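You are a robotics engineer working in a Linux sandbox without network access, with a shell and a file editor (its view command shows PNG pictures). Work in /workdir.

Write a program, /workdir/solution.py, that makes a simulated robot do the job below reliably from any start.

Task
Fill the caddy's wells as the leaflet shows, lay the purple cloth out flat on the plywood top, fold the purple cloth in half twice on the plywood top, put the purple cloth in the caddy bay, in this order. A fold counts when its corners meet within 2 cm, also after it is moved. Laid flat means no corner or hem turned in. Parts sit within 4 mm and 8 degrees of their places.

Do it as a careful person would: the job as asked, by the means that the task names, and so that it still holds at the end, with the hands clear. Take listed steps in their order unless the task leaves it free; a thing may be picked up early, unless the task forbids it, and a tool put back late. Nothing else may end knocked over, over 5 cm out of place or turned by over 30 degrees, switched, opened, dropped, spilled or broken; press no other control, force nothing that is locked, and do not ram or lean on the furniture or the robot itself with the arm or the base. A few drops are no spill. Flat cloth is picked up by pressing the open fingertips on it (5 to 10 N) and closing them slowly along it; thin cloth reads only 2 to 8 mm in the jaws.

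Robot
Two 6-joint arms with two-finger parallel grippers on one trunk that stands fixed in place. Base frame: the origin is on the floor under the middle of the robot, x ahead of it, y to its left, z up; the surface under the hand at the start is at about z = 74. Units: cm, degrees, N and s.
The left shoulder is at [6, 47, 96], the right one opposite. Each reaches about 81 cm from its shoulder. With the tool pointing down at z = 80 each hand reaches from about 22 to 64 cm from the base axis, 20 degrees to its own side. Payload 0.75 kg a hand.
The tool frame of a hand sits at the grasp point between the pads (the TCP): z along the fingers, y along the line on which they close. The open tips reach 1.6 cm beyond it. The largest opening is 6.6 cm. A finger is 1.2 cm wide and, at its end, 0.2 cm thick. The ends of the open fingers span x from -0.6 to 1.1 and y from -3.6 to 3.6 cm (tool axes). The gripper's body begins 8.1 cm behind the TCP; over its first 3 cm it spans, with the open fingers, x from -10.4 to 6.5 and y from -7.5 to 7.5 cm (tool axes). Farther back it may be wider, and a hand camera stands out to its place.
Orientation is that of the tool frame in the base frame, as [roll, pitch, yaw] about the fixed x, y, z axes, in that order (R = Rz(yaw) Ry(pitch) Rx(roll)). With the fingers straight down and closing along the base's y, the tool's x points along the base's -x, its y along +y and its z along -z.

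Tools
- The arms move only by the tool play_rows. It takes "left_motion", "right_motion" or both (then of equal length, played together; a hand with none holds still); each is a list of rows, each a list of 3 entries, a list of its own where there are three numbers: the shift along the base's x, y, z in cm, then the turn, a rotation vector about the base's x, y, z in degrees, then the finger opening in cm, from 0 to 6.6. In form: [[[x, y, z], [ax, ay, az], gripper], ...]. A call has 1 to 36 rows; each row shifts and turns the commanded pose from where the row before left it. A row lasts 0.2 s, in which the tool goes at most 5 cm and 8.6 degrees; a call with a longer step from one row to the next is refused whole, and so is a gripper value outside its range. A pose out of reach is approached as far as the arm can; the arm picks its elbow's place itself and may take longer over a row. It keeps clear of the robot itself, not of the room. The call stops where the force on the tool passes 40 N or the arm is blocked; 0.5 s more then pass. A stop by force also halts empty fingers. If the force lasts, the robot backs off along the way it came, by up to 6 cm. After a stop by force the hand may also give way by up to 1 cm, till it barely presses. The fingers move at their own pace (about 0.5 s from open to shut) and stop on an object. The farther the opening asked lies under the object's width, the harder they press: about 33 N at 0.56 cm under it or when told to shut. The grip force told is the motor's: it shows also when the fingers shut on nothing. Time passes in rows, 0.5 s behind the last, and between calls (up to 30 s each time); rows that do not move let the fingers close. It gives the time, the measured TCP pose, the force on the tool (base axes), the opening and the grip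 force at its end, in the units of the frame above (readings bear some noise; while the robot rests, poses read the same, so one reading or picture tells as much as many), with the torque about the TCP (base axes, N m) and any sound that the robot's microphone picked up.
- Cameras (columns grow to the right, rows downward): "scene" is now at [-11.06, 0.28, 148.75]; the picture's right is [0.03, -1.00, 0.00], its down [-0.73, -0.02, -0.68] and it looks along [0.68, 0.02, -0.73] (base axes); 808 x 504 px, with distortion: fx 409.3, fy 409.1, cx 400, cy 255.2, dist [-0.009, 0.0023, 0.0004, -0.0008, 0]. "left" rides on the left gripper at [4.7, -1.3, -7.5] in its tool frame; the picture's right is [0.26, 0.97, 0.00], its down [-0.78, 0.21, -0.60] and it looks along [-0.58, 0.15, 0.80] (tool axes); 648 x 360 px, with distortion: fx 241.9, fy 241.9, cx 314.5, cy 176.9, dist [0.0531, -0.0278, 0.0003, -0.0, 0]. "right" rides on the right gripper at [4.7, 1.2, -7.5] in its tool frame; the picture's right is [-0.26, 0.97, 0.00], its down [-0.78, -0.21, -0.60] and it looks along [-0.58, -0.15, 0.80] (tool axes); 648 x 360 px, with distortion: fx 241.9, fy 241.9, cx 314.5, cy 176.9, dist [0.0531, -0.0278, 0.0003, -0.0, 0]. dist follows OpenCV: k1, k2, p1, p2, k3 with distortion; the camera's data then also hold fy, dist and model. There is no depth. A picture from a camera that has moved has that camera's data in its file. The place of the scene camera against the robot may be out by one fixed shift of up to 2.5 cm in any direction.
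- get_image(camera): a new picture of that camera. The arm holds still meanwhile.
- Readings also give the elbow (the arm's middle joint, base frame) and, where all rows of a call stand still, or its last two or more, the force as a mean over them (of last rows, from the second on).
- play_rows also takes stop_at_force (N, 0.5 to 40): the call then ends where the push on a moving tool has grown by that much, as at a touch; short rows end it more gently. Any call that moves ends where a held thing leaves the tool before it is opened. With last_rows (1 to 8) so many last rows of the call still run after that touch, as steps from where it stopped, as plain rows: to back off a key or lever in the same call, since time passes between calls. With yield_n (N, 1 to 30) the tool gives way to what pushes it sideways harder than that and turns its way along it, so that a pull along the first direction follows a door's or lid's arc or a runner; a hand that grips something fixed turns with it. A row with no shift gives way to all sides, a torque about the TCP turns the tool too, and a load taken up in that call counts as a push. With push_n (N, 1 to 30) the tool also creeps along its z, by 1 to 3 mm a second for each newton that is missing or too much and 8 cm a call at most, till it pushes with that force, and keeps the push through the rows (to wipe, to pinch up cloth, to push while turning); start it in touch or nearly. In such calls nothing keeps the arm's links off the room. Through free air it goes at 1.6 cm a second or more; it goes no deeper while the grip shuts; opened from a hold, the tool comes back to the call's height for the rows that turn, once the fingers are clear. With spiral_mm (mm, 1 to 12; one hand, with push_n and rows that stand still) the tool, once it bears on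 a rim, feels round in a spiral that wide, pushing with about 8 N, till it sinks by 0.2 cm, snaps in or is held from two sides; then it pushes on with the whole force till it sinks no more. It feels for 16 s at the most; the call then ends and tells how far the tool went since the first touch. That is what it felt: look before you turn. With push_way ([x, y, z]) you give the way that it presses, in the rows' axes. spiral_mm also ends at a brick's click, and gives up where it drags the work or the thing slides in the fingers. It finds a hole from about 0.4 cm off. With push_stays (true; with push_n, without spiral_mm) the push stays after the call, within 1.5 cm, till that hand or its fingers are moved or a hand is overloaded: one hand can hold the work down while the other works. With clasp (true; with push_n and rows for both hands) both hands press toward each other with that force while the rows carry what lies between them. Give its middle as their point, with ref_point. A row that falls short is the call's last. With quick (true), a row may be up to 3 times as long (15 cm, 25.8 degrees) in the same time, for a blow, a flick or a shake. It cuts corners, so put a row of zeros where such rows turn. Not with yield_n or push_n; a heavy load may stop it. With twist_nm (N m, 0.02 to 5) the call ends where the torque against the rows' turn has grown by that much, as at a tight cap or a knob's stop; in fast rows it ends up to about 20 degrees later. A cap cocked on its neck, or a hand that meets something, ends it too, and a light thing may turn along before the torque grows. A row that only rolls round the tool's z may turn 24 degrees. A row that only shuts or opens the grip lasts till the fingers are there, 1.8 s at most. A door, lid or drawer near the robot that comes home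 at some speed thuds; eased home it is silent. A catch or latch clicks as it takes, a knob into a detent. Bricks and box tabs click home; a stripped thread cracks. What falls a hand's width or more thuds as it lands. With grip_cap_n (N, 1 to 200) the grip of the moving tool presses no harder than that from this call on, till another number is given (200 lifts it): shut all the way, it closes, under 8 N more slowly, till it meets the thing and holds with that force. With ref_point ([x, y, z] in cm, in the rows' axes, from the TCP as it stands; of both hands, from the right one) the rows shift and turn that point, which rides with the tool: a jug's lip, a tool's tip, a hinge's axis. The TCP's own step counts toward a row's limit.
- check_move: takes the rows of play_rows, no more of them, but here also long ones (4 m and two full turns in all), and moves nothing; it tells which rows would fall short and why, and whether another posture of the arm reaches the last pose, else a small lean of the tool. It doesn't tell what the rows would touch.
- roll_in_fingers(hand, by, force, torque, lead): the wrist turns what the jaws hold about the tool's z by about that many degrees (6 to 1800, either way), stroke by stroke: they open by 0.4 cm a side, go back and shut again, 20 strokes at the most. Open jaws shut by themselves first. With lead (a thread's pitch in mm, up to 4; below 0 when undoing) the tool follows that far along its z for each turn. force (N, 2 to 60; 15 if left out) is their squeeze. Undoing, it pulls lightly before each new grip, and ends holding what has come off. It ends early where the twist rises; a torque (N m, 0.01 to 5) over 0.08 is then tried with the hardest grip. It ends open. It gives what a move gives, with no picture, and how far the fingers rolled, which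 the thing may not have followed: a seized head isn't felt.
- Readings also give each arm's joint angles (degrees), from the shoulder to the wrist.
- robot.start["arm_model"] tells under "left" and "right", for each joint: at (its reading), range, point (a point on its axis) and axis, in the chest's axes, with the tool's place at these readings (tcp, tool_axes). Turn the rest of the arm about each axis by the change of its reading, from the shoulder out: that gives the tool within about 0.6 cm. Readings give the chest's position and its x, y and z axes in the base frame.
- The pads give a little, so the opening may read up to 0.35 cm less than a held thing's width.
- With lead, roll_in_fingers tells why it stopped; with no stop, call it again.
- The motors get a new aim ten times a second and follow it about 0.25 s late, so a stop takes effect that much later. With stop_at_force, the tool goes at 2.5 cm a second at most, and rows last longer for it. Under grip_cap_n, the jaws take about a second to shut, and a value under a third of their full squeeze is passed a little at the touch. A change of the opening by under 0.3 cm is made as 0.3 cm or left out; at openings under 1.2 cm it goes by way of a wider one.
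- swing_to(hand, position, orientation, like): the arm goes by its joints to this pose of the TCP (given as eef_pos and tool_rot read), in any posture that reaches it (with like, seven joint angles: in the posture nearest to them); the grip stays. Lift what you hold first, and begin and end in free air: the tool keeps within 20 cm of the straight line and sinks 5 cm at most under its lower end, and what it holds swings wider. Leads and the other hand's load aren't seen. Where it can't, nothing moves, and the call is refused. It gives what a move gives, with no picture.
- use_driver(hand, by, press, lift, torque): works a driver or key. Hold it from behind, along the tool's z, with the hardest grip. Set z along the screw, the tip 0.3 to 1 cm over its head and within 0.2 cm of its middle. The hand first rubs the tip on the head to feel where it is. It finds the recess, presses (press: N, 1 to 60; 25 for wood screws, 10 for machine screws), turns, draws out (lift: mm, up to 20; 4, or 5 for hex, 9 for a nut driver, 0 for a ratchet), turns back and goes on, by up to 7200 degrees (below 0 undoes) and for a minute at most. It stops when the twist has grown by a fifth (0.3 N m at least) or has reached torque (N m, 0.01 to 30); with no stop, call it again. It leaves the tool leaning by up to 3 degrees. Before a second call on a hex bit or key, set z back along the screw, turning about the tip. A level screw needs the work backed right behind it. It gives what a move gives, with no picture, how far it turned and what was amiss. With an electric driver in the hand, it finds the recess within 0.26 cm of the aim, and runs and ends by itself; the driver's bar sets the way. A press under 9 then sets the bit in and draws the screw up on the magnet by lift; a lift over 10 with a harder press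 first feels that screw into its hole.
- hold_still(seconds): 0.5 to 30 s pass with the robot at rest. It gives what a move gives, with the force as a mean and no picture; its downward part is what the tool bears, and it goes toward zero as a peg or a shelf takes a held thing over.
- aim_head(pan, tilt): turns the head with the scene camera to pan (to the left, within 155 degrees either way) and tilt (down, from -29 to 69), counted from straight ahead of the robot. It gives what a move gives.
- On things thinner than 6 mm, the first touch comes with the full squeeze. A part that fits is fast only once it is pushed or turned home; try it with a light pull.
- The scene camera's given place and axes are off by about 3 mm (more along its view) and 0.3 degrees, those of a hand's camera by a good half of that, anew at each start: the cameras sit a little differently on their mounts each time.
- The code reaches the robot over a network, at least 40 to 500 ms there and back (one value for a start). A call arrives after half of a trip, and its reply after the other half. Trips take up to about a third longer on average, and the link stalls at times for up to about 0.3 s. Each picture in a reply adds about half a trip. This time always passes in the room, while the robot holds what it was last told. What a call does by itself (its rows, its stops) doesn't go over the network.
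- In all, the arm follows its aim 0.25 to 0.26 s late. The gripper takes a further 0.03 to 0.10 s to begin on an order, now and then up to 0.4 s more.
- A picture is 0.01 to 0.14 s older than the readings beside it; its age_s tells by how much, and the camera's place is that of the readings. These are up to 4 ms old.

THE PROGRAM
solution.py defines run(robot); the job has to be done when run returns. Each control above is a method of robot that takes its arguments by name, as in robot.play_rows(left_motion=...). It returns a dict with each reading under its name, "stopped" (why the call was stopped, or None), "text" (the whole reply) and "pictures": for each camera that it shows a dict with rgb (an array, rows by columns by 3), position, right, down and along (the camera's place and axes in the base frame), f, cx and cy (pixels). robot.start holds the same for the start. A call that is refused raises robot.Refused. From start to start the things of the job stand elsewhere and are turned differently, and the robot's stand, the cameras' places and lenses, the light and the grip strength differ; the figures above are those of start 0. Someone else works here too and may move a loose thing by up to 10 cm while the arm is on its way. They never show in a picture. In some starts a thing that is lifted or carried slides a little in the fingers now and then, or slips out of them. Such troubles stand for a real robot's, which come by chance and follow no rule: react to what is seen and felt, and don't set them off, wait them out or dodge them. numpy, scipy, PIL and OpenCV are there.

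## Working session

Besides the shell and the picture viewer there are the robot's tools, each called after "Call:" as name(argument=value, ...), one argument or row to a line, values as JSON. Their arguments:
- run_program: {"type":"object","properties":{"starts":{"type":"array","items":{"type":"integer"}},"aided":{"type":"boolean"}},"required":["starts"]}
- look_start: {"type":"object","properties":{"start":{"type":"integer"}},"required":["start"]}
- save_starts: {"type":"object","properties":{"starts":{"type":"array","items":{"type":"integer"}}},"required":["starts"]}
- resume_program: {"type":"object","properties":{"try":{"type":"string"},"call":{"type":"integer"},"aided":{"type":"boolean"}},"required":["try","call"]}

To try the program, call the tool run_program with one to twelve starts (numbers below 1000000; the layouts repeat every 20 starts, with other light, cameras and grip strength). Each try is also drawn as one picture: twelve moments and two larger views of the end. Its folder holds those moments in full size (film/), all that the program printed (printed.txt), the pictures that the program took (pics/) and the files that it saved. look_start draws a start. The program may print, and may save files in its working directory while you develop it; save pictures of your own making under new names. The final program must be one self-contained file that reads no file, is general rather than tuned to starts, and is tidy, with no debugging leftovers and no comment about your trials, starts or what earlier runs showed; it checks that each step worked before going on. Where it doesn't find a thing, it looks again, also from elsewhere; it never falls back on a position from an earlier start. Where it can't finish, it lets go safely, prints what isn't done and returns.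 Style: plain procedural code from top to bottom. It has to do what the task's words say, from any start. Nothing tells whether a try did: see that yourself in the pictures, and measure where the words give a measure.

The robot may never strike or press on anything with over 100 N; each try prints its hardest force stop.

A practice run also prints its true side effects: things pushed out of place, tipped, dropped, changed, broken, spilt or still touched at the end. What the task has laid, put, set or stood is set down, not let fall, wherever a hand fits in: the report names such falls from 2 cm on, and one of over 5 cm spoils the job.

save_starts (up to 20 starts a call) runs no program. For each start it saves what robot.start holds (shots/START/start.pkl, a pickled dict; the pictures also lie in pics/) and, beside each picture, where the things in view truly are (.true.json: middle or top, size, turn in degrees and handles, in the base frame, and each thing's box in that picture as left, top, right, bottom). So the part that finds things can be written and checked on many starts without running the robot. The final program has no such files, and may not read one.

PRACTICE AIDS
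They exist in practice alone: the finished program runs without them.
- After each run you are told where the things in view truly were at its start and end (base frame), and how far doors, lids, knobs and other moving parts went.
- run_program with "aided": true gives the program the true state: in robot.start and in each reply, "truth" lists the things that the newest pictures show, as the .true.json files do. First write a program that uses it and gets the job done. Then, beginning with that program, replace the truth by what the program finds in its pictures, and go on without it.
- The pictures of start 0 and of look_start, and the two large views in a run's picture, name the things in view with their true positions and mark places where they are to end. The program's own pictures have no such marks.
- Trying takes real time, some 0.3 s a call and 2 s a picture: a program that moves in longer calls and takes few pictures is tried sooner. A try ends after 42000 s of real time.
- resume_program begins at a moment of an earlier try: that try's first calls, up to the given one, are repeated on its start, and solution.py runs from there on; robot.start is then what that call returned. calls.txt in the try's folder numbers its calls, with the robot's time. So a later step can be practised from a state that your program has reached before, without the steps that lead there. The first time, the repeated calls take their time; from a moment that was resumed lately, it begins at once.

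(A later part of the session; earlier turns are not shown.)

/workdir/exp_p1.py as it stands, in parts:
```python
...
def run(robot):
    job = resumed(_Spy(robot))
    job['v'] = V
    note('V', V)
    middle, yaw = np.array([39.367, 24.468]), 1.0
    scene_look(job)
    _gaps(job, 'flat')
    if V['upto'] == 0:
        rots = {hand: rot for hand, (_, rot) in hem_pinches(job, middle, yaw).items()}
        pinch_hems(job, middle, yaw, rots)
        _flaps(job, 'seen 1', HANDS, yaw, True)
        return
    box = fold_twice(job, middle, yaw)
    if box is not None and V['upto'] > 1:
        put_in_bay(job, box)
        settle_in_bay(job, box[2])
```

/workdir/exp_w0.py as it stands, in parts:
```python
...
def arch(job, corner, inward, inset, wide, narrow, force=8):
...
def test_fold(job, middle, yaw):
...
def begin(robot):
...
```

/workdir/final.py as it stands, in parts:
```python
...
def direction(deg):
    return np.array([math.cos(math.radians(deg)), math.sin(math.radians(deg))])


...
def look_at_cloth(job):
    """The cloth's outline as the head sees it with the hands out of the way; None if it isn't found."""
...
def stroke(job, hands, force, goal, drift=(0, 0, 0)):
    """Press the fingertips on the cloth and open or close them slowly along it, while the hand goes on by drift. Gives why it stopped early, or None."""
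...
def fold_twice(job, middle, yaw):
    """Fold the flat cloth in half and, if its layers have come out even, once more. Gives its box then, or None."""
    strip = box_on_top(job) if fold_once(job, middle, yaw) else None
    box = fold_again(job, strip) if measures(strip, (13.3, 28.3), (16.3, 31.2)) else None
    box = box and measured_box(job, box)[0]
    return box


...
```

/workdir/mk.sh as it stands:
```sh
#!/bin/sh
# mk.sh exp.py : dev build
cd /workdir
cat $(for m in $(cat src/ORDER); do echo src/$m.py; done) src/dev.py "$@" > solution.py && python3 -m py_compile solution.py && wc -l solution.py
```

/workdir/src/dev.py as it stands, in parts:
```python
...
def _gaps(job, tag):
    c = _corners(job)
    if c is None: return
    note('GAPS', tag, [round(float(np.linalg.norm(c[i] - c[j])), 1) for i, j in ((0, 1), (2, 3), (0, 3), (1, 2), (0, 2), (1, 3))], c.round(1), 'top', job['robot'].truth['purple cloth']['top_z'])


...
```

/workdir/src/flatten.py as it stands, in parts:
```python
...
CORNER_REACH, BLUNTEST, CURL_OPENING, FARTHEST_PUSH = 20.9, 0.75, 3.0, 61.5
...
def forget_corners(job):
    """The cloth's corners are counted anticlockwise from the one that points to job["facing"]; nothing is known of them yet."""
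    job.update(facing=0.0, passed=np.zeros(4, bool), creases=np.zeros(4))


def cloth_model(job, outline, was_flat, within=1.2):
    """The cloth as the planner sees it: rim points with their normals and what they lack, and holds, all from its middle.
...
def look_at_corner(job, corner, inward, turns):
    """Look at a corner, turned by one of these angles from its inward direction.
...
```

```bash
cd /workdir && for r in 051 052 053 054 055 056 057; do echo "== $r"; grep -vE "touch|lifted|box|edge|hem |SPOT|easiest|plan" runs/${r}_start155/log.txt | cut -c1-190 | head -24; done; cat exp_w1.py
```

```text
== 051
[12 862 174] gathered [([31.76, 29.92, 74.52], 0.67, [-2.3, 1.7, 16.0]), ([36.65, 4.17, 74.26], 0.67, [-3.7, -6.8, 12.6])]
[12 862 174] FLAPS gathered 1 left tip [31.8, 29.9, 74.5] hold 0.67 C[-13.3, 1.6, 0.0] D[12.5, 1.5, 0.0] top 75.7
[12 862 174] FLAPS gathered 1 right tip [36.6, 4.2, 74.3] hold 0.67 A[12.9, -1.8, 0.0] B[-12.9, -1.8, 0.0] top 75.7
[13 864 178] FLAPS tent 1 left tip [31.6, 30.1, 75.0] hold 0.22 C[-13.4, 1.1, 0.0] D[12.7, 1.3, 0.0] top 76.5
[13 864 178] FLAPS tent 1 right tip [36.9, 4.1, 75.3] hold 0.22 A[12.8, -1.7, 0.0] B[-12.9, -1.9, 0.0] top 76.5
[14 865 181] carried [([31.6, 30.2, 79.0], 0.22), ([36.5, 3.2, 77.9], 0.22)]
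[14 865 181] FLAPS step 5.0 left tip [31.6, 30.2, 79.0] hold 0.22 C[-12.1, -1.1, 0.0] D[11.1, 3.3, 0.0] top 79.9
[14 865 181] FLAPS step 5.0 right tip [36.5, 3.2, 77.9] hold 0.22 A[11.9, 1.5, 0.0] B[-11.5, -3.1, 0.0] top 79.9
[15 867 185] carried [([31.6, 30.2, 82.9], 0.22), ([36.6, 3.6, 82.0], 0.22)]
[15 867 185] FLAPS step 9.0 left tip [31.6, 30.2, 82.9] hold 0.22 C[-9.0, -0.3, 0.0] D[7.7, 3.0, 0.0] top 83.8
[15 867 185] FLAPS step 9.0 right tip [36.6, 3.6, 82.0] hold 0.22 A[9.6, 1.1, 0.0] B[-8.6, -2.7, 0.0] top 83.8
[16 868 188] carried [([31.7, 30.3, 85.3], 0.22), ([36.5, 3.4, 84.4], 0.22)]
[16 868 188] FLAPS step 11.5 left tip [31.7, 30.3, 85.3] hold 0.22 C[-6.2, 0.2, 0.0] D[5.6, 2.1, 0.0] top 86.3
[16 868 188] FLAPS step 11.5 right tip [36.5, 3.4, 84.4] hold 0.22 A[6.3, 0.4, 0.0] B[-5.4, -2.0, 0.0] top 86.3
[17 869 190] carried [([31.7, 30.2, 86.9], 0.22), ([36.4, 3.5, 86.0], 0.22)]
[17 869 190] FLAPS step 13.0 left tip [31.7, 30.2, 86.9] hold 0.22 C[-4.8, 0.7, 0.0] D[3.0, 1.4, 0.0] top 87.9
[17 869 190] FLAPS step 13.0 right tip [36.4, 3.5, 86.0] hold 0.22 A[5.2, 0.2, 0.0] B[-4.7, -1.7, 0.0] top 87.9
[18 871 193] carried [([31.6, 30.3, 87.9], 0.22), ([36.4, 3.5, 87.1], 0.22)]
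[18 871 193] FLAPS step 14.0 left tip [31.6, 30.3, 87.9] hold 0.22 C[-2.6, 1.0, 0.1] D[-1.9, -1.0, 1.6] top 88.8
[18 871 193] FLAPS step 14.0 right tip [36.4, 3.5, 87.1] hold 0.22 A[2.8, -0.4, 0.0] B[-2.9, -1.4, 0.0] top 88.8
[19 872 195] carried [([31.7, 30.2, 89.0], 0.22), ([36.3, 3.4, 87.9], 0.22)]
[19 872 195] FLAPS step 15.0 left tip [31.7, 30.2, 89.0] hold 0.22 C[-1.2, 1.5, 1.0] D[-0.8, -0.4, 2.6] top 89.9
[19 872 195] FLAPS step 15.0 right tip [36.3, 3.4, 87.9] hold 0.22 A[1.8, -0.4, 0.5] B[1.6, 0.0, 0.5] top 89.9
[20 873 199] carried [([31.6, 30.1, 90.5], 0.22), ([36.3, 3.5, 89.7], 0.22)]
== 052
[2 867 63] carried [([31.4, 30.1, 96.9], 0.22), ([36.9, 3.7, 96.1], 0.22)]
[3 870 72] carried [([51.2, 31.6, 89.2], 0.22), ([50.8, 4.3, 87.2], 0.22)]
[3 870 72] FLAPS hang 1 left tip [51.2, 31.6, 89.2] hold 0.22 C[-2.1, 1.9, 1.5] D[-1.8, -0.1, 3.4] top 90.2
[3 870 72] FLAPS hang 1 right tip [50.8, 4.3, 87.2] hold 0.22 A[1.4, -0.4, 0.5] B[1.2, 0.4, 0.4] top 90.2
[4 874 85] carried [([28.8, 31.4, 75.1], 0.22), ([28.9, 4.6, 74.4], 0.22)]
[4 874 85] FLAPS laid 1 left tip [28.8, 31.4, 75.1] hold 0.22 C[12.8, 1.7, 0.1] D[11.4, 0.2, 0.1] top 76.0
[4 874 85] FLAPS laid 1 right tip [28.9, 4.6, 74.4] hold 0.22 A[13.3, -1.4, 0.1] B[13.3, -1.2, 0.0] top 76.0
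[6 882 105] GAPS fold1 [0.2, 2.1, 28.3, 29.5, 29.7, 28.1] [[42.5, 3.4, 74.2], [42.5, 3.6, 74.1], [41.7, 33.1, 74.2], [40.3, 31.6, 74.2]] top 75.2
== 053
[3 832 4] corner [45.45, 33.77] -121.46 short 0.26 view 60.0 True
[3 832 4]    true D off 0.32 high 0.0 [-0.27, 0.16]
[3 832 4] BEFORE [0.01, -0.32] 74.1 diag 41.24
[5 837 7] arrive [[0.01, 0.25, -0.04]]
[6 838 8] arrive [[-0.02, 0.05, -0.0]]
[8 842 16] PRESSED tip [1.15, 0.33] 74.46 D [0.13, -0.13] 74.0 top 74.8
[9 844 18] AFTER D [0.1, -0.26] 74.1 top 74.9 diag 41.16
[11 848 20] arrive [[0.14, -0.0, 0.14]]
[13 852 27] PRESSED tip [2.21, 0.13] 74.46 D [0.1, -0.26] 74.1 top 75.0
[14 854 29] AFTER D [0.15, -0.35] 74.1 top 75.0 diag 41.1
[16 857 31] arrive [[0.06, -0.0, 0.14]]
[18 861 38] PRESSED tip [0.46, 0.29] 74.47 D [0.1, -0.26] 74.0 top 75.0
[19 863 40] AFTER D [0.15, -0.35] 74.1 top 75.0 diag 41.1
[21 865 42] corner [45.31, 33.67] -121.25 short 0.12 view 90.0 True
[21 865 42]    true D off 0.28 high 0.0 [-0.23, 0.16]
[25 877 50] SURVEY [102.08, 108.44, 98.31, 115.27] [29.73, 29.44]
[25 877 50] GAPS survey [28.8, 29.3, 29.4, 29.4, 41.4, 41.1] [[50.8, 5.0, 74.1], [22.6, -0.6, 74.1], [16.4, 28.1, 74.1], [45.1, 33.8, 74.1]] top 75.0
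[35 904 85] gathered [([31.61, 29.92, 74.5], 0.22, [-3.9, 1.3, 13.6]), ([36.47, 4.01, 74.25], 0.22, [2.3, 6.5, 10.9])]
[35 904 85] FLAPS gathered 1 left tip [31.6, 29.9, 74.5] hold 0.22 C[-13.3, 1.8, 0.0] D[12.7, 1.5, 0.0] top 75.6
[35 904 85] FLAPS gathered 1 right tip [36.5, 4.0, 74.3] hold 0.22 A[13.0, -1.7, 0.0] B[-12.8, -1.6, 0.0] top 75.6
[37 907 100] FLAPS tent 1 left tip [31.4, 30.0, 75.4] hold 0.22 C[-13.4, 1.4, 0.0] D[12.9, 1.4, 0.0] top 76.4
[37 907 100] FLAPS tent 1 right tip [36.4, 3.7, 75.3] hold 0.22 A[13.1, -1.3, 0.0] B[-12.6, -1.5, 0.0] top 76.4
[38 911 118] carried [([51.3, 31.4, 88.9], 0.22), ([50.8, 4.4, 88.1], 0.22)]
[38 911 118] FLAPS hang 1 left tip [51.3, 31.4, 88.9] hold 0.22 C[-2.8, 1.4, 1.2] D[-2.3, -0.4, 3.0] top 90.0
== 054
[2 868 20] carried [([31.5, 30.2, 84.9], 0.22), ([36.8, 3.6, 84.0], 0.22)]
[2 868 20] FLAPS at 0.0 11.0 left tip [31.5, 30.2, 84.9] hold 0.22 C[-7.0, 1.5, 0.0] D[6.5, 1.3, 0.0] top 85.9
[2 868 20] FLAPS at 0.0 11.0 right tip [36.8, 3.6, 84.0] hold 0.22 A[7.3, -0.8, 0.0] B[-6.7, -1.0, 0.0] top 85.9
[3 869 27] carried [([34.5, 30.8, 86.0], 0.22), ([39.8, 4.4, 85.2], 0.22)]
[3 869 27] FLAPS at 3.0 12.0 left tip [34.5, 30.8, 86.0] hold 0.22 C[-6.1, 1.4, 0.0] D[3.3, 1.1, 0.0] top 87.0
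[3 869 27] FLAPS at 3.0 12.0 right tip [39.8, 4.4, 85.2] hold 0.22 A[4.1, -1.0, 0.0] B[-5.4, -1.1, 0.0] top 87.0
[4 871 35] carried [([36.0, 31.1, 86.6], 0.22), ([41.3, 4.8, 86.0], 0.22)]
[4 871 35] FLAPS at 4.5 12.6 left tip [36.0, 31.1, 86.6] hold 0.22 C[-5.2, 1.5, 0.0] D[1.3, 1.0, 0.0] top 87.6
[4 871 35] FLAPS at 4.5 12.6 right tip [41.3, 4.8, 86.0] hold 0.22 A[2.6, -1.1, 0.0] B[-4.4, -1.3, 0.0] top 87.6
[5 872 40] carried [([37.0, 31.3, 86.9], 0.22), ([42.2, 4.9, 86.0], 0.22)]
[5 872 40] FLAPS at 5.5 12.9 left tip [37.0, 31.3, 86.9] hold 0.22 C[-4.5, 1.7, 0.0] D[0.2, 0.9, 0.2] top 87.9
[5 872 40] FLAPS at 5.5 12.9 right tip [42.2, 4.9, 86.0] hold 0.22 A[1.7, -1.0, 0.0] B[-4.5, -1.0, 0.0] top 87.9
[6 874 45] carried [([37.9, 31.5, 87.3], 0.22), ([43.1, 5.0, 86.2], 0.22)]
[6 874 45] FLAPS at 6.5 13.2 left tip [37.9, 31.5, 87.3] hold 0.22 C[-3.9, 1.7, 0.0] D[-1.6, 0.1, 0.7] top 88.2
[6 874 45] FLAPS at 6.5 13.2 right tip [43.1, 5.0, 86.2] hold 0.22 A[0.8, -0.9, 0.0] B[-3.6, -1.0, 0.0] top 88.2
[7 876 48] carried [([39.0, 31.8, 87.6], 0.22), ([44.0, 5.3, 86.6], 0.22)]
[7 876 48] FLAPS at 7.5 13.5 left tip [39.0, 31.8, 87.6] hold 0.22 C[-3.0, 1.7, 0.0] D[-2.4, 0.2, 1.3] top 88.6
[7 876 48] FLAPS at 7.5 13.5 right tip [44.0, 5.3, 86.6] hold 0.22 A[-0.3, -1.0, 0.0] B[-2.6, -1.0, 0.0] top 88.6
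[8 877 51] carried [([39.9, 31.9, 87.8], 0.22), ([45.1, 5.4, 86.9], 0.22)]
[8 877 51] FLAPS at 8.5 13.8 left tip [39.9, 31.9, 87.8] hold 0.22 C[-2.2, 1.5, 0.0] D[-1.8, 0.1, 1.6] top 88.8
[8 877 51] FLAPS at 8.5 13.8 right tip [45.1, 5.4, 86.9] hold 0.22 A[-0.3, -1.1, 0.2] B[-1.1, -0.6, 0.0] top 88.8
[9 878 55] carried [([38.5, 31.6, 87.8], 0.22), ([43.5, 5.2, 86.9], 0.22)]
[9 878 55] FLAPS at 7.0 13.8 left tip [38.5, 31.6, 87.8] hold 0.22 C[-2.2, 1.4, 0.1] D[-1.2, 0.0, 1.6] top 88.7
[9 878 55] FLAPS at 7.0 13.8 right tip [43.5, 5.2, 86.9] hold 0.22 A[1.7, -1.2, 0.2] B[1.1, -0.2, 0.0] top 88.7
== 055
[1 865 7] TOOL left [[-0.0, -0.5, -0.87], [-0.0, -0.5, -0.87], [-0.0, -0.5, -0.87], [-0.0, -0.5, -0.87], [-0.0, -0.5, -0.87], [-0.0, -0.5, -0.87], [-0.0, -0.26, -0.97], [-0.0, -0.1, -0.99], 
[1 865 7] TOOL right [[0.02, 0.12, -0.99], [0.05, 0.17, -0.98], [0.33, 0.45, -0.83], [0.3, 0.42, -0.86], [0.1, 0.21, -0.97], [0.04, 0.12, -0.99], [0.01, 0.08, -1.0], [0.01, 0.08, -1.0], [0.0
[2 868 15] carried [([31.6, 30.2, 90.7], 0.22), ([36.8, 3.6, 89.6], 0.22)]
[3 871 25] carried [([51.2, 31.6, 88.8], 0.22), ([50.6, 4.5, 87.0], 0.22)]
[3 871 25] FLAPS hang 1 left tip [51.2, 31.6, 88.8] hold 0.22 C[-2.2, 2.0, 1.3] D[-1.8, 0.5, 3.1] top 89.8
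[3 871 25] FLAPS hang 1 right tip [50.6, 4.5, 87.0] hold 0.22 A[0.6, -0.4, 0.3] B[0.5, 0.2, 0.2] top 89.8
[4 873 32] carried [([41.8, 31.6, 85.8], 0.22), ([41.3, 4.8, 84.6], 0.22)]
[4 873 32] FLAPS landed left tip [41.8, 31.6, 85.8] hold 0.22 C[4.4, 2.0, 0.0] D[3.0, 0.6, 0.7] top 86.8
[4 873 32] FLAPS landed right tip [41.3, 4.8, 84.6] hold 0.22 A[6.3, -0.8, 0.0] B[5.8, -0.5, 0.0] top 86.8
[5 876 42] carried [([28.8, 31.5, 75.1], 0.22), ([28.9, 4.6, 74.4], 0.22)]
[5 876 42] FLAPS laid 1 left tip [28.8, 31.5, 75.1] hold 0.22 C[12.5, 1.8, 0.0] D[11.2, 0.4, 0.1] top 75.9
[5 876 42] FLAPS laid 1 right tip [28.9, 4.6, 74.4] hold 0.22 A[13.3, -1.3, 0.1] B[13.4, -1.0, 0.0] top 75.9
[7 879 50] GAPS fold1 [0.3, 1.9, 28.5, 29.5, 29.8, 28.2] [[42.4, 3.4, 74.2], [42.5, 3.7, 74.1], [41.3, 33.2, 74.1], [40.0, 31.8, 74.2]] top 75.4
== 056
[3 832 4] corner [45.44, 33.75] -121.49 short 0.26 view 60.0 True
[3 832 4]    true D off 0.31 high 0.0 [-0.26, 0.18]
[3 832 4] ARCH 0.14 [0.0, 0.0, -1.0]
[9 841 21] ARCHED opening 1.46 outer from corner [1.41, 0.7] top 76.1
[9 841 21]    true D off 0.84 high -0.1 [-0.03, 0.84]
[15 851 41] corner [46.19, 34.43] -115.31 short 0.43 view 90.0 True
[15 851 41]    true D off 0.23 high 0.1 [-0.12, -0.2]
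== 057
[3 733 2] STATE before sides [29.0, 29.4, 24.8, 25.6] diag [41.4, 35.0] z [0.0, 0.0, 0.0, 0.0]
[3 733 2] tuck 75.0 [47.73, 53.57] 0.0 goal [45.0, 55.29]
[5 737 5] corner [47.58, 53.39] -103.18 short 3.13 view 165.0 True
[5 737 5]    true D off 6.51 high 0.0 [-2.1, -6.16]
[9 746 24] shoved [-0.76, 0.87, 0.0] [-0.52, -0.1] [0.61, -1.9, -0.25]
[11 746 26] FLAPS over left tip [48.1, 59.0, 74.6] hold 4.03 A[17.3, -16.6, 0.0] B[-6.8, -32.3, 0.0] C[-23.0, -7.7, 0.0] D[-0.2, 1.7, -0.4] top 74.9
[16 758 40] arrive [[0.06, 0.13, -0.04]]
[24 770 56] UNSEEN
[24 770 56] cross left 0 2 0.13
[27 779 61] arrive [[-0.06, 0.06, -0.27]]
[29 780 63] TIP under corner [1.11, -1.26, -3.2] fingers [0.0, -0.75, 1.03] opening 5.99
[31 783 67] TIP wiped corner [0.82, -0.86, -3.2] fingers [0.0, 0.03, 3.02] opening 5.99
[33 786 69] TIP shut corner [0.9, -0.86, -3.2] fingers [0.0, 0.91, 0.44] opening 0.0
[35 789 71] TIP stood corner [0.77, -0.86, -3.2] fingers [0.0, 0.8, 0.32] opening 0.0
[38 793 78] TIP left corner [0.83, -0.96, -3.3] fingers [0.0, 0.93, 8.2] opening 3.0
[45 809 93] slid [0.54, 0.36, 0.4]
[48 814 99] STATE after sides [29.2, 29.5, 29.3, 29.4] diag [41.4, 41.6] z [0.0, 0.0, 0.0, 0.0]
[50 817 101] SEE 0.98 41.29 0 open 1.0 top 74.8 [[65.0, 33.3, 74.1], [42.1, 15.2, 74.1], [23.9, 38.4, 74.1], [47.0, 56.5, 74.1]] sides [29.4, 29.2, 29.5, 29.3]
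[52 820 103] corner [47.4, 56.25] -94.55 short 0.18 view 60.0 True
[52 820 103]    true D off 0.51 high 0.0 [-0.42, 0.28]
[54 823 106] corner [23.94, 38.13] -6.89 short 0.18 view -90.0 True
[54 823 106]    true C off 0.30 high 0.0 [-0.06, 0.29]
[56 828 109] corner [42.26, 15.0] 82.68 short 0.25 view -90.0 True
[56 828 109]    true B off 0.30 high 0.0 [-0.19, 0.23]


def run(robot):
    job = begin(robot)
    middle, yaw = np.array([33.61232492, 16.70117204]), 11.0
    facing = yaw + 45
    sight = look_at_corner(job, middle + CORNER_REACH * direction(facing), facing + 180, range(-90, 91, 15))
    arch(job, sight[0], sight[1], 0.9, 6.0, 1.5)
    look_at_corner(job, sight[0], sight[1], range(-90, 91, 15))
    test_fold(job, middle, yaw)
```

```bash
cd /workdir && cat runs/056_start155/log.txt | cut -c1-200; cat runs/056_start155/printed.txt | tail -20; cat exp_w0.py; ls runs/056_start155 runs/056_start155/pics
```

```text
[3 832 4] corner [45.44, 33.75] -121.49 short 0.26 view 60.0 True
[3 832 4]    true D off 0.31 high 0.0 [-0.26, 0.18]
[3 832 4] ARCH 0.14 [0.0, 0.0, -1.0]
[6 838 9] touch [[0.23, -0.03, 0.63]]
[9 841 21] ARCHED opening 1.46 outer from corner [1.41, 0.7] top 76.1
[9 841 21]    true D off 0.84 high -0.1 [-0.03, 0.84]
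[11 846 36] lifted [[0.5, -0.1, -1.6]]
[12 847 38] lifted [[-0.3, 0.2, -0.3]]
[15 851 41] corner [46.19, 34.43] -115.31 short 0.43 view 90.0 True
[15 851 41]    true D off 0.23 high 0.1 [-0.12, -0.2]
[18 860 47] hem right nan 14.67 [nan, nan] width nan
[20 864 50] hem left nan 16.15 [16.94, 16.65] width nan
Traceback (most recent call last):
  File "solution.py", line 3309, in run
    test_fold(job, middle, yaw)
    ~~~~~~~~~^^^^^^^^^^^^^^^^^^
  File "solution.py", line 3279, in test_fold
    line = spots["left"] - spots["right"]
           ~~~~~^^^^^^^^
TypeError: 'NoneType' object is not subscriptable


DEV_LIMIT = 3000


def arch(job, corner, inward, inset, wide, narrow, force=8):
    way = direction(inward)
    centre = corner + way * (inset + wide / 2)
    cost, rot = pinch_rot(job, "left", centre, inward + 90, (0, -8, 8))
    note('ARCH', cost, rot[:, 2])
    pose = tip_pose(job, centre, 0, rot)
    cross_to(job, "left", raised(pose, 6), wide)
    touch_down(job, {"left": pose}, wide, 0.12)
    drift = at_height(way * (wide - narrow) / 2, 0)
    stroke(job, ["left"], force, narrow, -drift)
    hand_look(job, "left"); scene_look(job)
    outer = fingertips(job, 'left')[:2] - way * job['left']['opening'] / 2
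    note('ARCHED opening', job['left']['opening'], 'outer from corner', turned(outer - corner, -inward), 'top', job['robot'].truth['purple cloth']['top_z']); _corner_truth(job, outer)
    stroke(job, ["left"], force, wide, drift)
    lift_off(job, {"left": raised(pose, 3)})
    move(job, "left", [raised(pose, 8)])


def test_fold(job, middle, yaw):
    rots = {hand: rot for hand, (_, rot) in hem_pinches(job, middle, yaw).items()}
    park(job, "left")
    spots = pinch_hems(job, middle, yaw, rots)
    line = spots["left"] - spots["right"]
    centre, half = (spots["left"] + spots["right"]) / 2, np.linalg.norm(line) / 2 + 0.15
    end = np.array([max(NEAREST_X + 1.5 + abs(rots["right"][2, 0]), near_edge(job) + 1.5), centre[1] + 1])
    stops = [(centre, heading(line), LAYING[0][1])] + [(end + [short, 0], 90, height) for short, height in LAYING]
    paths = {hand: [reaching_pose(job, hand, xy + side * half * direction(along), height, rot_z(along - heading(line)) @ rots[hand])
                    for xy, along, height in stops] for hand, side in SIDES.items()}
    for a, b, tag in ((0, 2, 'lifted'), (2, 3, 'hang 1'), (3, 4, 'landed'), (4, 9, 'laid 1')):
        carry(job, {hand: path[a:b] for hand, path in paths.items()}, step=2.8 if a < 3 else 2.2, rest=1)
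        _flaps(job, tag, HANDS, 0)
    let_go(job, HANDS, 0.8 * direction(180), 2.0)
    _gaps(job, 'fold1')


def begin(robot):
    robot = _Spy(robot)
    first = robot.hold_still(seconds=0.5)
    job = resumed(robot)
    take_readings(job, first)
    for hand in HANDS:
        forget_command(job, hand)
    return job
runs/056_start155:
calls.txt
film
film.png
log.txt
pics
printed.txt
rec.pkl
solution.py

runs/056_start155/pics:
450_left.json
450_left.png
453_left.json
453_left.png
458_left.json
458_left.png
459_scene.json
459_scene.png
465_left.json
465_left.png
468_right.json
468_right.png
470_left.json
470_left.png
```

```bash
cd /workdir && cat pm.py | head -30; python3 - <<'E'
from PIL import Image
ims=[Image.open('runs/056_start155/pics/%s_left.png'%n) for n in ('453','458','465','470')]
W=Image.new('RGB',(1296,720))
for k,i in enumerate(ims): W.paste(i,((k%2)*648,(k//2)*360))
W.save('tmp/a.png')
E
```

```text
# pm.py cols scale RUN crop|- glob... : montage of a run's pictures, brightened
import sys,glob,cv2,numpy as np
cols,sc,run,crop=int(sys.argv[1]),float(sys.argv[2]),sys.argv[3],sys.argv[4]
out=[]
for g in sys.argv[5:]:
    for f in sorted(glob.glob('runs/%s/pics/%s.png'%(run,g))):
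        im=cv2.imread(f)
        if crop!='-': x0,y0,x1,y1=map(int,crop.split(','));im=im[y0:y1,x0:x1]
        im=cv2.resize(im,None,fx=sc,fy=sc,interpolation=cv2.INTER_CUBIC);im=np.clip(im*(175/max(np.percentile(im.mean(2),90),1)),0,255).astype(np.uint8)
        cv2.putText(im,f.split('/')[-1][:-4],(3,12),0,.45,(0,255,255),1);out.append(im)
h=max(i.shape[0] for i in out);w=max(i.shape[1] for i in out)
out=[np.pad(i,((0,h-i.shape[0]),(0,w-i.shape[1]),(0,0))) for i in out]+[np.zeros((h,w,3),np.uint8)]*(-len(out)%cols)
cv2.imwrite('tmp/a.png',np.vstack([np.hstack(out[r:r+cols]) for r in range(0,len(out),cols)]))
```

View /workdir/tmp/a.png

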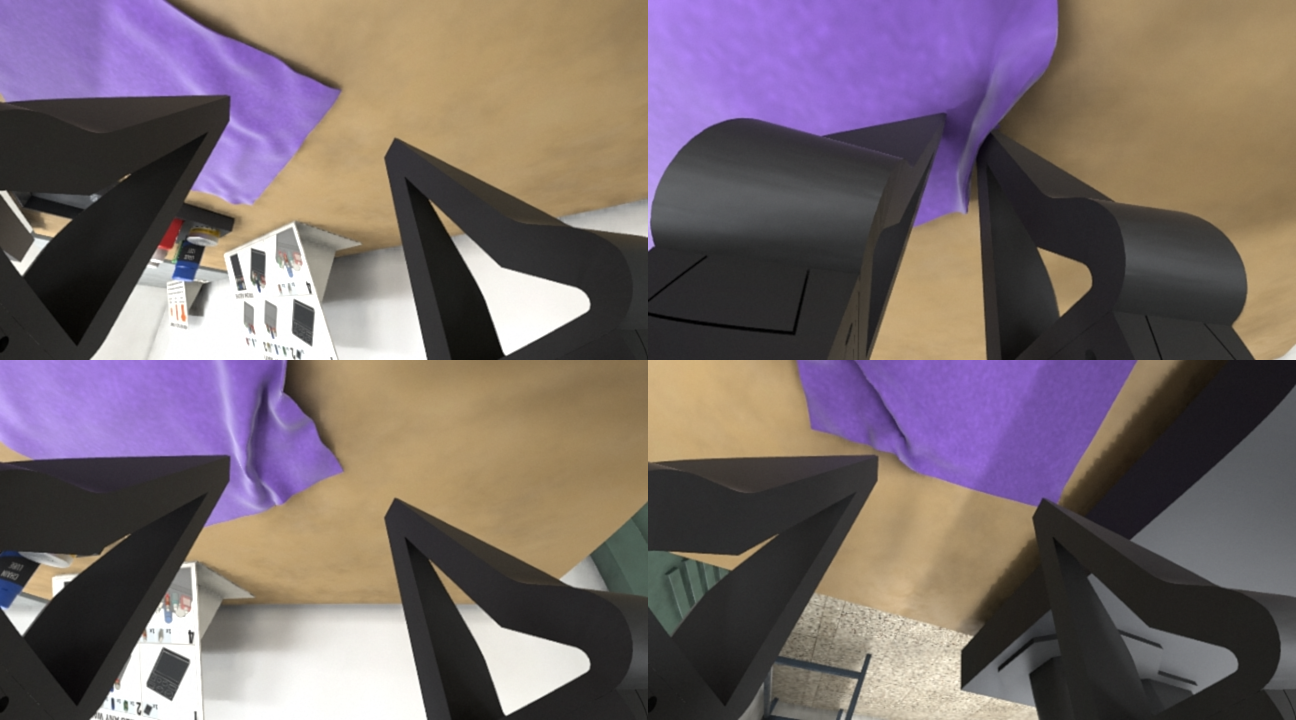

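```bash
cd /workdir && python3 - <<'E'
import re
p='src/packet.py';s=open(p).read()
s=re.sub(r'    if job\["v"\]\["flat"\]:.*\n','',s)
open(p,'w').write(s)
s=open('exp_w0.py').read()
s=s.replace("stroke(job, [\"left\"], force, narrow, -drift)","stroke(job, [\"left\"], force, narrow, drift)").replace("stroke(job, [\"left\"], force, wide, drift)","stroke(job, [\"left\"], force, wide, -drift)")
s=s.replace("def test_fold(job, middle, yaw):\n","def test_fold(job, middle, yaw):\n    outline = look_at_cloth(job)\n    middle, yaw = cloth_model(job, outline, True, 1.8)['square']\n    _gaps(job, 'flat')\n")
open('exp_w0.py','w').write(s)
E
cat > exp_w1.py <<'E'


def run(robot):
    job = begin(robot)
    forget_corners(job)
    middle, yaw = np.array([33.61232492, 16.70117204]), 11.0
    facing = yaw + 45
    sight = look_at_corner(job, middle + CORNER_REACH * direction(facing), facing + 180, range(-90, 91, 15))
    arch(job, sight[0], sight[1], 0.8, 6.0, 1.2)
    look_at_corner(job, sight[0], sight[1], range(-90, 91, 15))
    test_fold(job, middle, yaw)
E
head -c 600 tmp/resB.py; echo; ./mk.sh tmp/resB.py exp_w0.py exp_w1.py
```

```text
import base64 as _b64
_JOBS = 'gASVvigAAAAAAAB9lEdAidpmZmZmZn2UKIwFdGFibGWUR0BSgAAAAAAAjAVsaWdodJR9lCiMBXNjZW5llIwWbnVtcHkuX2NvcmUubXVsdGlhcnJheZSMDF9yZWNvbnN0cnVjdJSTlIwFbnVtcHmUjAduZGFycmF5lJOUSwCFlEMBYpSHlFKUKEsBSwKFlGgJjAVkdHlwZZSTlIwCZjSUiYiHlFKUKEsDjAE8lE5OTkr/////Sv////9LAHSUYolDCIA/U73KHrw8lHSUYkdAWWQVAAAAAIaUjARsZWZ0lGgIaAtLAIWUaA2HlFKUKEsBSwKFlGgViUMIUrFiuw9tRbyUdJRiaAaMBnNjYWxhcpSTlGgSjAJmOJSJiIeUUpQoSwNoFk5OTkr/////Sv////9LAHSUYkMIAAAAgM69XkCUhpRSlIaUjAVyaWdodJRoCGgLSwCFlGgNh5RSlChLAUsChZRoFYlDCF7HnDwlkBA7lHSUYmgjaCZDCAAAAMAN12BAlIaUUpSGlHWMBWxvb3NllH2UjAZzZWF0ZWSUj5QojAV3aGl0ZZSM
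3283 solution.py
```

Call:
resume_program(
  try="050_start155",
  call=400,
  aided=true,
)

```text
start 155: the program ran to its end; ended at 897 s after 32 calls; force stops 0; side effects: none; picture: runs/060_start155/film.png
truly, at the start (base frame, cm): wax tin middle [23.5, -53.4, 76.4], turned 83.0 degrees; pocket lube can middle [28.8, -39.9, 79.6], turned -173.0 degrees; tyre sealant bottle middle [49.7, -50.3, 78.6], turned 140.0 degrees; chrome polish bottle middle [44.2, -39.8, 78.9], turned -99.0 degrees; visor spray bottle middle [51.2, -35.8, 79.0], turned 10.0 degrees; touch-up paint bottle middle [27.0, -30.3, 77.4], turned -88.0 degrees; spare bulb case middle [55.4, -43.7, 76.9], turned -121.0 degrees; purple cloth middle [36.0, 13.9, 76.1], its own corners [[31.0, 13.5, 74.1], [34.5, 4.4, 74.1], [29.8, 14.0, 76.4], [45.8, 21.8, 74.1]], 19% lying open; plywood top top [51.0, -5.0, 74.0], turned -90.0 degrees; caddy bay top [29.6, -15.0, 74.4], turned -90.0 degrees; care kit caddy middle [36.0, -15.0, 75.5], turned -90.0 degrees; leaflet middle [71.9, -16.2, 87.3], turned -87.0 degrees
truly, at the end (base frame, cm): pocket lube can middle [49.3, -15.7, 80.0], turned -162.0 degrees; chrome polish bottle middle [42.6, -8.1, 79.3], turned -90.0 degrees; visor spray bottle middle [42.9, -14.0, 79.4], turned -65.0 degrees; touch-up paint bottle middle [42.9, -18.7, 77.8], turned -43.0 degrees; spare bulb case middle [42.8, -23.1, 77.3], turned -90.0 degrees; purple cloth middle [36.0, 17.8, 74.3], its own corners [[42.8, 3.0, 74.2], [42.8, 3.2, 74.1], [42.3, 32.9, 74.1], [42.5, 32.4, 74.3]], 50% lying open; caddy bay top [29.7, -14.9, 74.4], turned -90.0 degrees; care kit caddy middle [36.1, -14.9, 75.5], turned -90.0 degrees
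```

```bash
cd /workdir && cat runs/060_start155/log.txt | cut -c1-200; python3 pm.py 3 0.8 060_start155 - '*_left'
```

```text
[3 832 712] corner [45.46, 33.74] -121.56 short 0.22 view 60.0 True
[3 832 712]    true D off 0.34 high 0.0 [-0.28, 0.19]
[3 832 712] ARCH 0.14 [0.0, 0.0, -1.0]
[6 838 716] touch [[0.12, -0.08, 0.6]]
[9 841 726] ARCHED opening 1.18 outer from corner [4.69, 0.99] top 76.1
[9 841 726]    true D off 0.70 high -0.1 [0.03, 0.7]
[11 846 736] lifted [[0.5, -0.1, -0.6]]
[14 849 738] corner [46.41, 33.79] -119.93 short 0.66 view 90.0 True
[14 849 738]    true D off 0.78 high 0.1 [-0.73, -0.26]
[16 853 741] GAPS flat [28.8, 28.6, 28.5, 29.5, 41.3, 40.4] [[51.2, 5.5, 74.1], [22.9, 0.2, 74.1], [17.4, 29.2, 74.1], [45.7, 33.5, 74.2]] top 75.7
[19 861 746] hem right -14.6 14.66 [-14.82, -14.63] width 29.26
[21 866 748] hem left -14.73 14.56 [14.56, 14.37] width 29.28
[21 866 748] SPOT right [36.83, 4.25] to corners [14.4, 14.52, 31.66, 30.58]
[21 866 748] SPOT left [32.09, 30.45] to corners [31.39, 31.6, 14.77, 13.93]
[23 870 752] touch [[0.1, 0.07, 0.58], [0.1, -0.23, 0.66]]
[24 879 781] gathered [([32.56, 30.43, 74.51], 0.25, [0.1, 1.0, 14.8]), ([37.11, 4.81, 74.29], 0.7, [-5.7, -9.5, 13.6])]
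[24 879 781] FLAPS gathered 1 left tip [32.6, 30.4, 74.5] hold 0.25 C[-13.3, 1.8, 0.0] D[12.5, 1.7, 0.2] top 75.6
[24 879 781] FLAPS gathered 1 right tip [37.1, 4.8, 74.3] hold 0.7 A[13.1, -1.7, 0.0] B[-12.7, -1.8, 0.0] top 75.6
[25 880 786] lifted [[-0.0, 0.1, -0.5], [-0.0, -0.1, -1.1]]
[26 882 791] lifted [[0.1, -0.0, 0.0], [0.1, 0.1, -0.1]]
[26 882 791] FLAPS tent 1 left tip [32.4, 30.4, 75.5] hold 0.25 C[-13.4, 1.8, 0.0] D[12.5, 1.7, 0.2] top 76.7
[26 882 791] FLAPS tent 1 right tip [37.1, 4.6, 75.5] hold 0.22 A[12.9, -1.5, 0.0] B[-12.9, -1.7, 0.0] top 76.7
[27 886 803] carried [([52.1, 31.8, 90.6], 0.25), ([52.2, 5.0, 90.7], 0.22)]
[27 886 803] FLAPS lifted left tip [52.1, 31.8, 90.6] hold 0.25 C[-0.2, 0.9, 2.8] D[-0.2, 0.1, 3.2] top 92.5
[27 886 803] FLAPS lifted right tip [52.2, 5.0, 90.7] hold 0.22 A[3.7, -1.1, 5.0] B[2.6, -0.4, 4.4] top 92.5
[28 887 806] carried [([51.2, 31.8, 88.4], 0.25), ([51.0, 5.2, 88.4], 0.22)]
[28 887 806] FLAPS hang 1 left tip [51.2, 31.8, 88.4] hold 0.25 C[-1.3, 1.1, 0.6] D[-1.3, 0.2, 1.0] top 90.2
[28 887 806] FLAPS hang 1 right tip [51.0, 5.2, 88.4] hold 0.22 A[4.0, -1.0, 2.7] B[3.3, 0.1, 2.2] top 90.2
[29 889 813] carried [([41.8, 31.8, 85.6], 0.25), ([41.4, 5.1, 85.7], 0.22)]
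[29 889 813] FLAPS landed left tip [41.8, 31.8, 85.6] hold 0.25 C[5.5, 1.0, 0.0] D[5.5, 0.2, 0.2] top 87.0
[29 889 813] FLAPS landed right tip [41.4, 5.1, 85.7] hold 0.22 A[4.9, -1.6, 0.0] B[4.6, -1.4, 0.0] top 87.0
[30 892 823] carried [([28.8, 31.7, 75.0], 0.25), ([28.6, 5.0, 74.8], 0.22)]
[30 892 823] FLAPS laid 1 left tip [28.8, 31.7, 75.0] hold 0.25 C[12.6, 1.8, 0.0] D[12.8, 1.3, 0.3] top 76.0
[30 892 823] FLAPS laid 1 right tip [28.6, 5.0, 74.8] hold 0.22 A[13.2, -1.4, 0.1] B[13.2, -1.3, 0.0] top 76.0
[32 897 833] GAPS fold1 [0.2, 0.6, 29.4, 29.7, 29.9, 29.2] [[41.9, 3.6, 74.2], [41.9, 3.8, 74.1], [41.4, 33.5, 74.1], [41.6, 33.0, 74.3]] top 75.3
```

View /workdir/tmp/a.png

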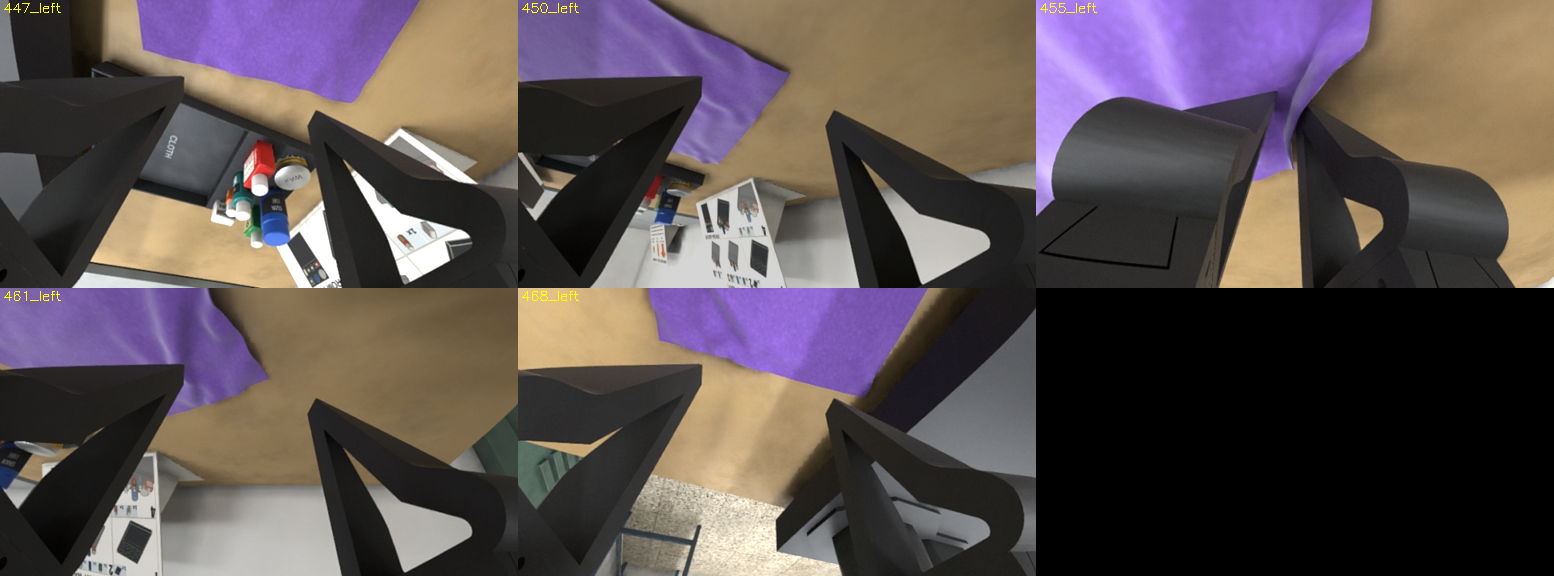

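```bash
cd /workdir && cat >> exp_w0.py <<'E'


def test_folds(job):
    outline = look_at_cloth(job)
    middle, yaw = cloth_model(job, outline, True, 1.8)['square']
    fold_twice(job, middle, yaw)
E
cat > exp_w1.py <<'E'


def run(robot):
    job = begin(robot)
    forget_corners(job)
    middle, yaw = np.array([33.61232492, 16.70117204]), 11.0
    facing = yaw + 45
    sight = look_at_corner(job, middle + CORNER_REACH * direction(facing), facing + 180, range(-90, 91, 15))
    for inset in (3.0, 1.9, 0.8):
        arch(job, sight[0], sight[1], inset, 6.0, 4.5)
    look_at_corner(job, sight[0], sight[1], range(-90, 91, 15))
    test_folds(job)
E
./mk.sh tmp/resB.py exp_w0.py exp_w1.py
```

```text
3290 solution.py
```

Call:
resume_program(
  try="050_start155",
  call=400,
  aided=true,
)

```text
start 155: the program ran to its end; ended at 1008 s after 93 calls; force stops 0; side effects: none; picture: runs/061_start155/film.png
truly, at the start (base frame, cm): wax tin middle [23.5, -53.4, 76.4], turned 83.0 degrees; pocket lube can middle [28.8, -39.9, 79.6], turned -173.0 degrees; tyre sealant bottle middle [49.7, -50.3, 78.6], turned 140.0 degrees; chrome polish bottle middle [44.2, -39.8, 78.9], turned -99.0 degrees; visor spray bottle middle [51.2, -35.8, 79.0], turned 10.0 degrees; touch-up paint bottle middle [27.0, -30.3, 77.4], turned -88.0 degrees; spare bulb case middle [55.4, -43.7, 76.9], turned -121.0 degrees; purple cloth middle [36.0, 13.9, 76.1], its own corners [[31.0, 13.5, 74.1], [34.5, 4.4, 74.1], [29.8, 14.0, 76.4], [45.8, 21.8, 74.1]], 19% lying open; plywood top top [51.0, -5.0, 74.0], turned -90.0 degrees; caddy bay top [29.6, -15.0, 74.4], turned -90.0 degrees; care kit caddy middle [36.0, -15.0, 75.5], turned -90.0 degrees; leaflet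 middle [71.9, -16.2, 87.3], turned -87.0 degrees
truly, at the end (base frame, cm): wax tin middle [48.9, -8.6, 76.8], turned -131.0 degrees; pocket lube can middle [49.3, -15.7, 80.0], turned -162.0 degrees; tyre sealant bottle middle [49.3, -22.2, 79.0], turned -91.0 degrees; chrome polish bottle middle [42.6, -8.1, 79.3], turned -90.0 degrees; visor spray bottle middle [42.9, -14.0, 79.4], turned -65.0 degrees; touch-up paint bottle middle [42.9, -18.7, 77.8], turned -43.0 degrees; spare bulb case middle [42.8, -23.1, 77.3], turned -90.0 degrees; purple cloth middle [35.9, 38.9, 74.5], its own corners [[42.1, 32.2, 74.3], [42.2, 32.3, 74.1], [42.4, 31.0, 75.1], [42.5, 31.0, 74.7]], 27% lying open; plywood top top [51.0, -5.0, 74.0], turned -90.0 degrees; caddy bay top [29.7, -14.9, 74.4], turned -90.0 degrees
```

```bash
cd /workdir && grep -E "ARCHED|true|GAPS|hang 1|laid|corner|open|shut|arc" runs/061_start155/log.txt | cut -c1-200; python3 pm.py 3 0.7 061_start155 - '4[5-8]*_left'
```

```text
[3 832 3] corner [45.47, 33.8] -121.49 short 0.3 view 60.0 True
[3 832 3]    true D off 0.32 high 0.0 [-0.29, 0.13]
[9 840 17] ARCHED opening 4.54 outer from corner [3.88, 0.34] top 75.5
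[9 840 17]    true D off 2.95 high 0.0 [1.14, 2.72]
[21 858 44] ARCHED opening 4.51 outer from corner [2.93, 0.08] top 75.2
[21 858 44]    true D off 1.87 high 0.0 [1.27, 1.37]
[31 873 66] ARCHED opening 4.51 outer from corner [1.97, 0.18] top 75.6
[31 873 66]    true D off 0.78 high -0.1 [0.78, 0.0]
[37 882 78] corner [46.57, 33.19] -122.59 short 0.6 view 90.0 True
[37 882 78]    true D off 0.70 high 0.0 [-0.7, -0.06]
[39 886 81] GAPS flat [28.7, 28.8, 28.5, 29.6, 41.2, 40.5] [[50.9, 5.0, 74.1], [22.7, -0.1, 74.1], [17.4, 29.0, 74.1], [45.9, 33.1, 74.1]] top 75.3
[44 898 90] SPOT right [36.64, 3.81] to corners [14.28, 14.5, 31.74, 30.74]
[44 898 90] SPOT left [32.17, 30.15] to corners [31.32, 31.68, 14.83, 14.03]
[51 920 148] FLAPS hang 1 left tip [51.2, 31.2, 89.2] hold 0.22 C[-1.2, 1.9, 1.3] D[-1.0, 0.9, 2.3] top 90.2
[51 920 148] FLAPS hang 1 right tip [50.7, 4.7, 87.9] hold 0.22 A[4.2, -0.5, 2.0] B[3.7, 0.3, 1.8] top 90.2
[52 924 162] FLAPS laid 1 left tip [28.7, 31.4, 75.1] hold 0.22 C[12.7, 1.9, 0.0] D[12.6, 1.5, 0.2] top 76.1
[52 924 162] FLAPS laid 1 right tip [28.5, 4.9, 74.9] hold 0.22 A[13.3, -1.4, 0.2] B[13.2, -1.3, 0.0] top 76.1
[57 937 177] GAPS fold1 [0.2, 0.4, 29.5, 29.7, 29.8, 29.4] [[41.8, 3.4, 74.3], [41.7, 3.5, 74.1], [41.4, 33.2, 74.1], [41.4, 32.9, 74.3]] top 75.4
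[66 959 211] overhang 1.58 -2.78 seen 2.21
[66 959 211] GAPS shoved [0.2, 0.4, 29.2, 29.5, 29.5, 29.2] [[41.2, 32.5, 74.3], [41.2, 32.5, 74.1], [42.2, 62.0, 73.7], [42.2, 61.7, 74.0]] top 75.2
[73 975 238] GAPS shoved [0.2, 0.4, 29.2, 29.5, 29.5, 29.2] [[41.4, 33.0, 74.3], [41.3, 33.0, 74.1], [42.8, 62.5, 73.7], [42.8, 62.2, 73.9]] top 75.2
[79 983 244] FLAPS open left tip [37.8, 59.8, 75.0] hold 5.99 A[4.9, -26.6, 0.2] B[4.8, -26.6, 0.0] C[4.8, 3.0, -0.4] D[4.8, 2.7, -0.2] top 75.2
[82 991 263] FLAPS shut left tip [37.8, 60.4, 74.8] hold 0.25 A[4.9, -27.2, 0.2] B[4.8, -27.2, 0.0] C[4.8, 2.6, -0.1] D[4.9, 2.2, 0.1] top 75.2
[85 996 277] FLAPS arc 2 left tip [37.3, 47.5, 84.8] hold 0.25 A[4.9, -14.3, 0.2] B[4.7, -14.2, 0.0] C[4.8, 1.5, 12.7] D[5.0, 1.4, 11.5] top 86.8
[89 1001 293] FLAPS laid 2 left tip [36.5, 34.1, 75.6] hold 0.25 A[4.7, -1.1, 0.1] B[4.8, -0.9, 0.0] C[4.9, -1.8, 2.8] D[5.1, -1.6, 2.2] top 77.1
[93 1008 303] GAPS fold2 [0.2, 0.4, 1.3, 1.7, 1.5, 1.5] [[41.2, 32.8, 74.3], [41.3, 32.9, 74.1], [41.5, 31.6, 75.1], [41.6, 31.6, 74.7]] top 75.9
```

View /workdir/tmp/a.png

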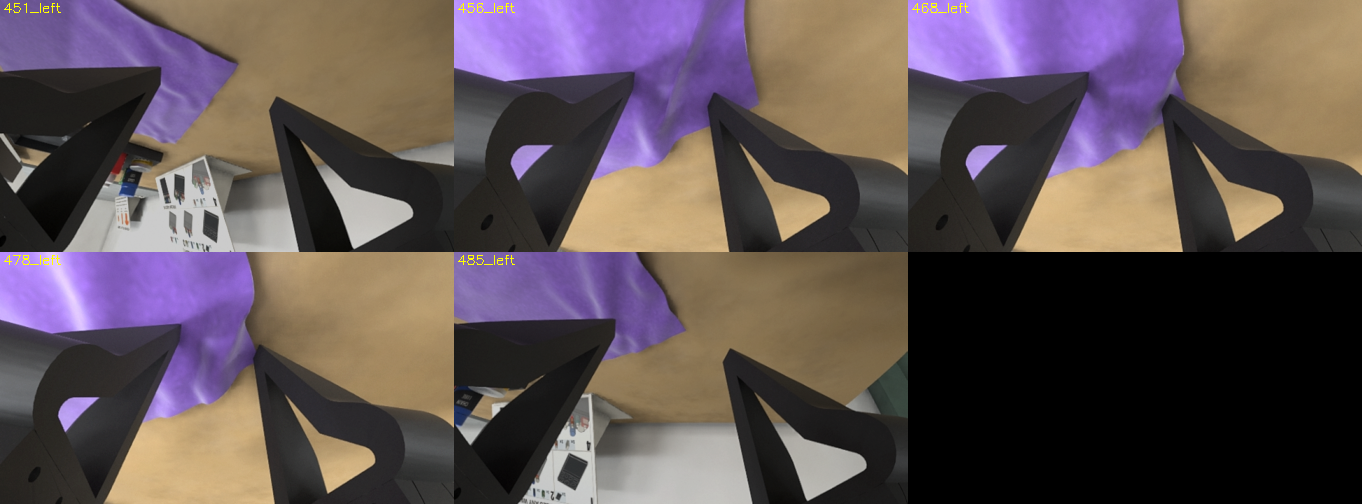

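```bash
cd /workdir && python3 - <<'E'
s=open('exp_w0.py').read()
s=s.replace("    fold_twice(job, middle, yaw)\n","    box = fold_twice(job, middle, yaw)\n    return box\n")
open('exp_w0.py','w').write(s)
E
cat > exp_w1.py <<'E'


def run(robot):
    job = begin(robot)
    forget_corners(job)
    middle, yaw = np.array([33.61232492, 16.70117204]), 11.0
    for facing in (yaw + 45, yaw - 45):
        sight = look_at_corner(job, middle + CORNER_REACH * direction(facing), facing + 180, range(-90, 91, 15))
        arch(job, sight[0], sight[1], 0.8, 6.0, 2.2)
        look_at_corner(job, sight[0], sight[1], range(-90, 91, 15))
    test_folds(job)
E
./mk.sh tmp/resB.py exp_w0.py exp_w1.py
```

```text
3290 solution.py
```

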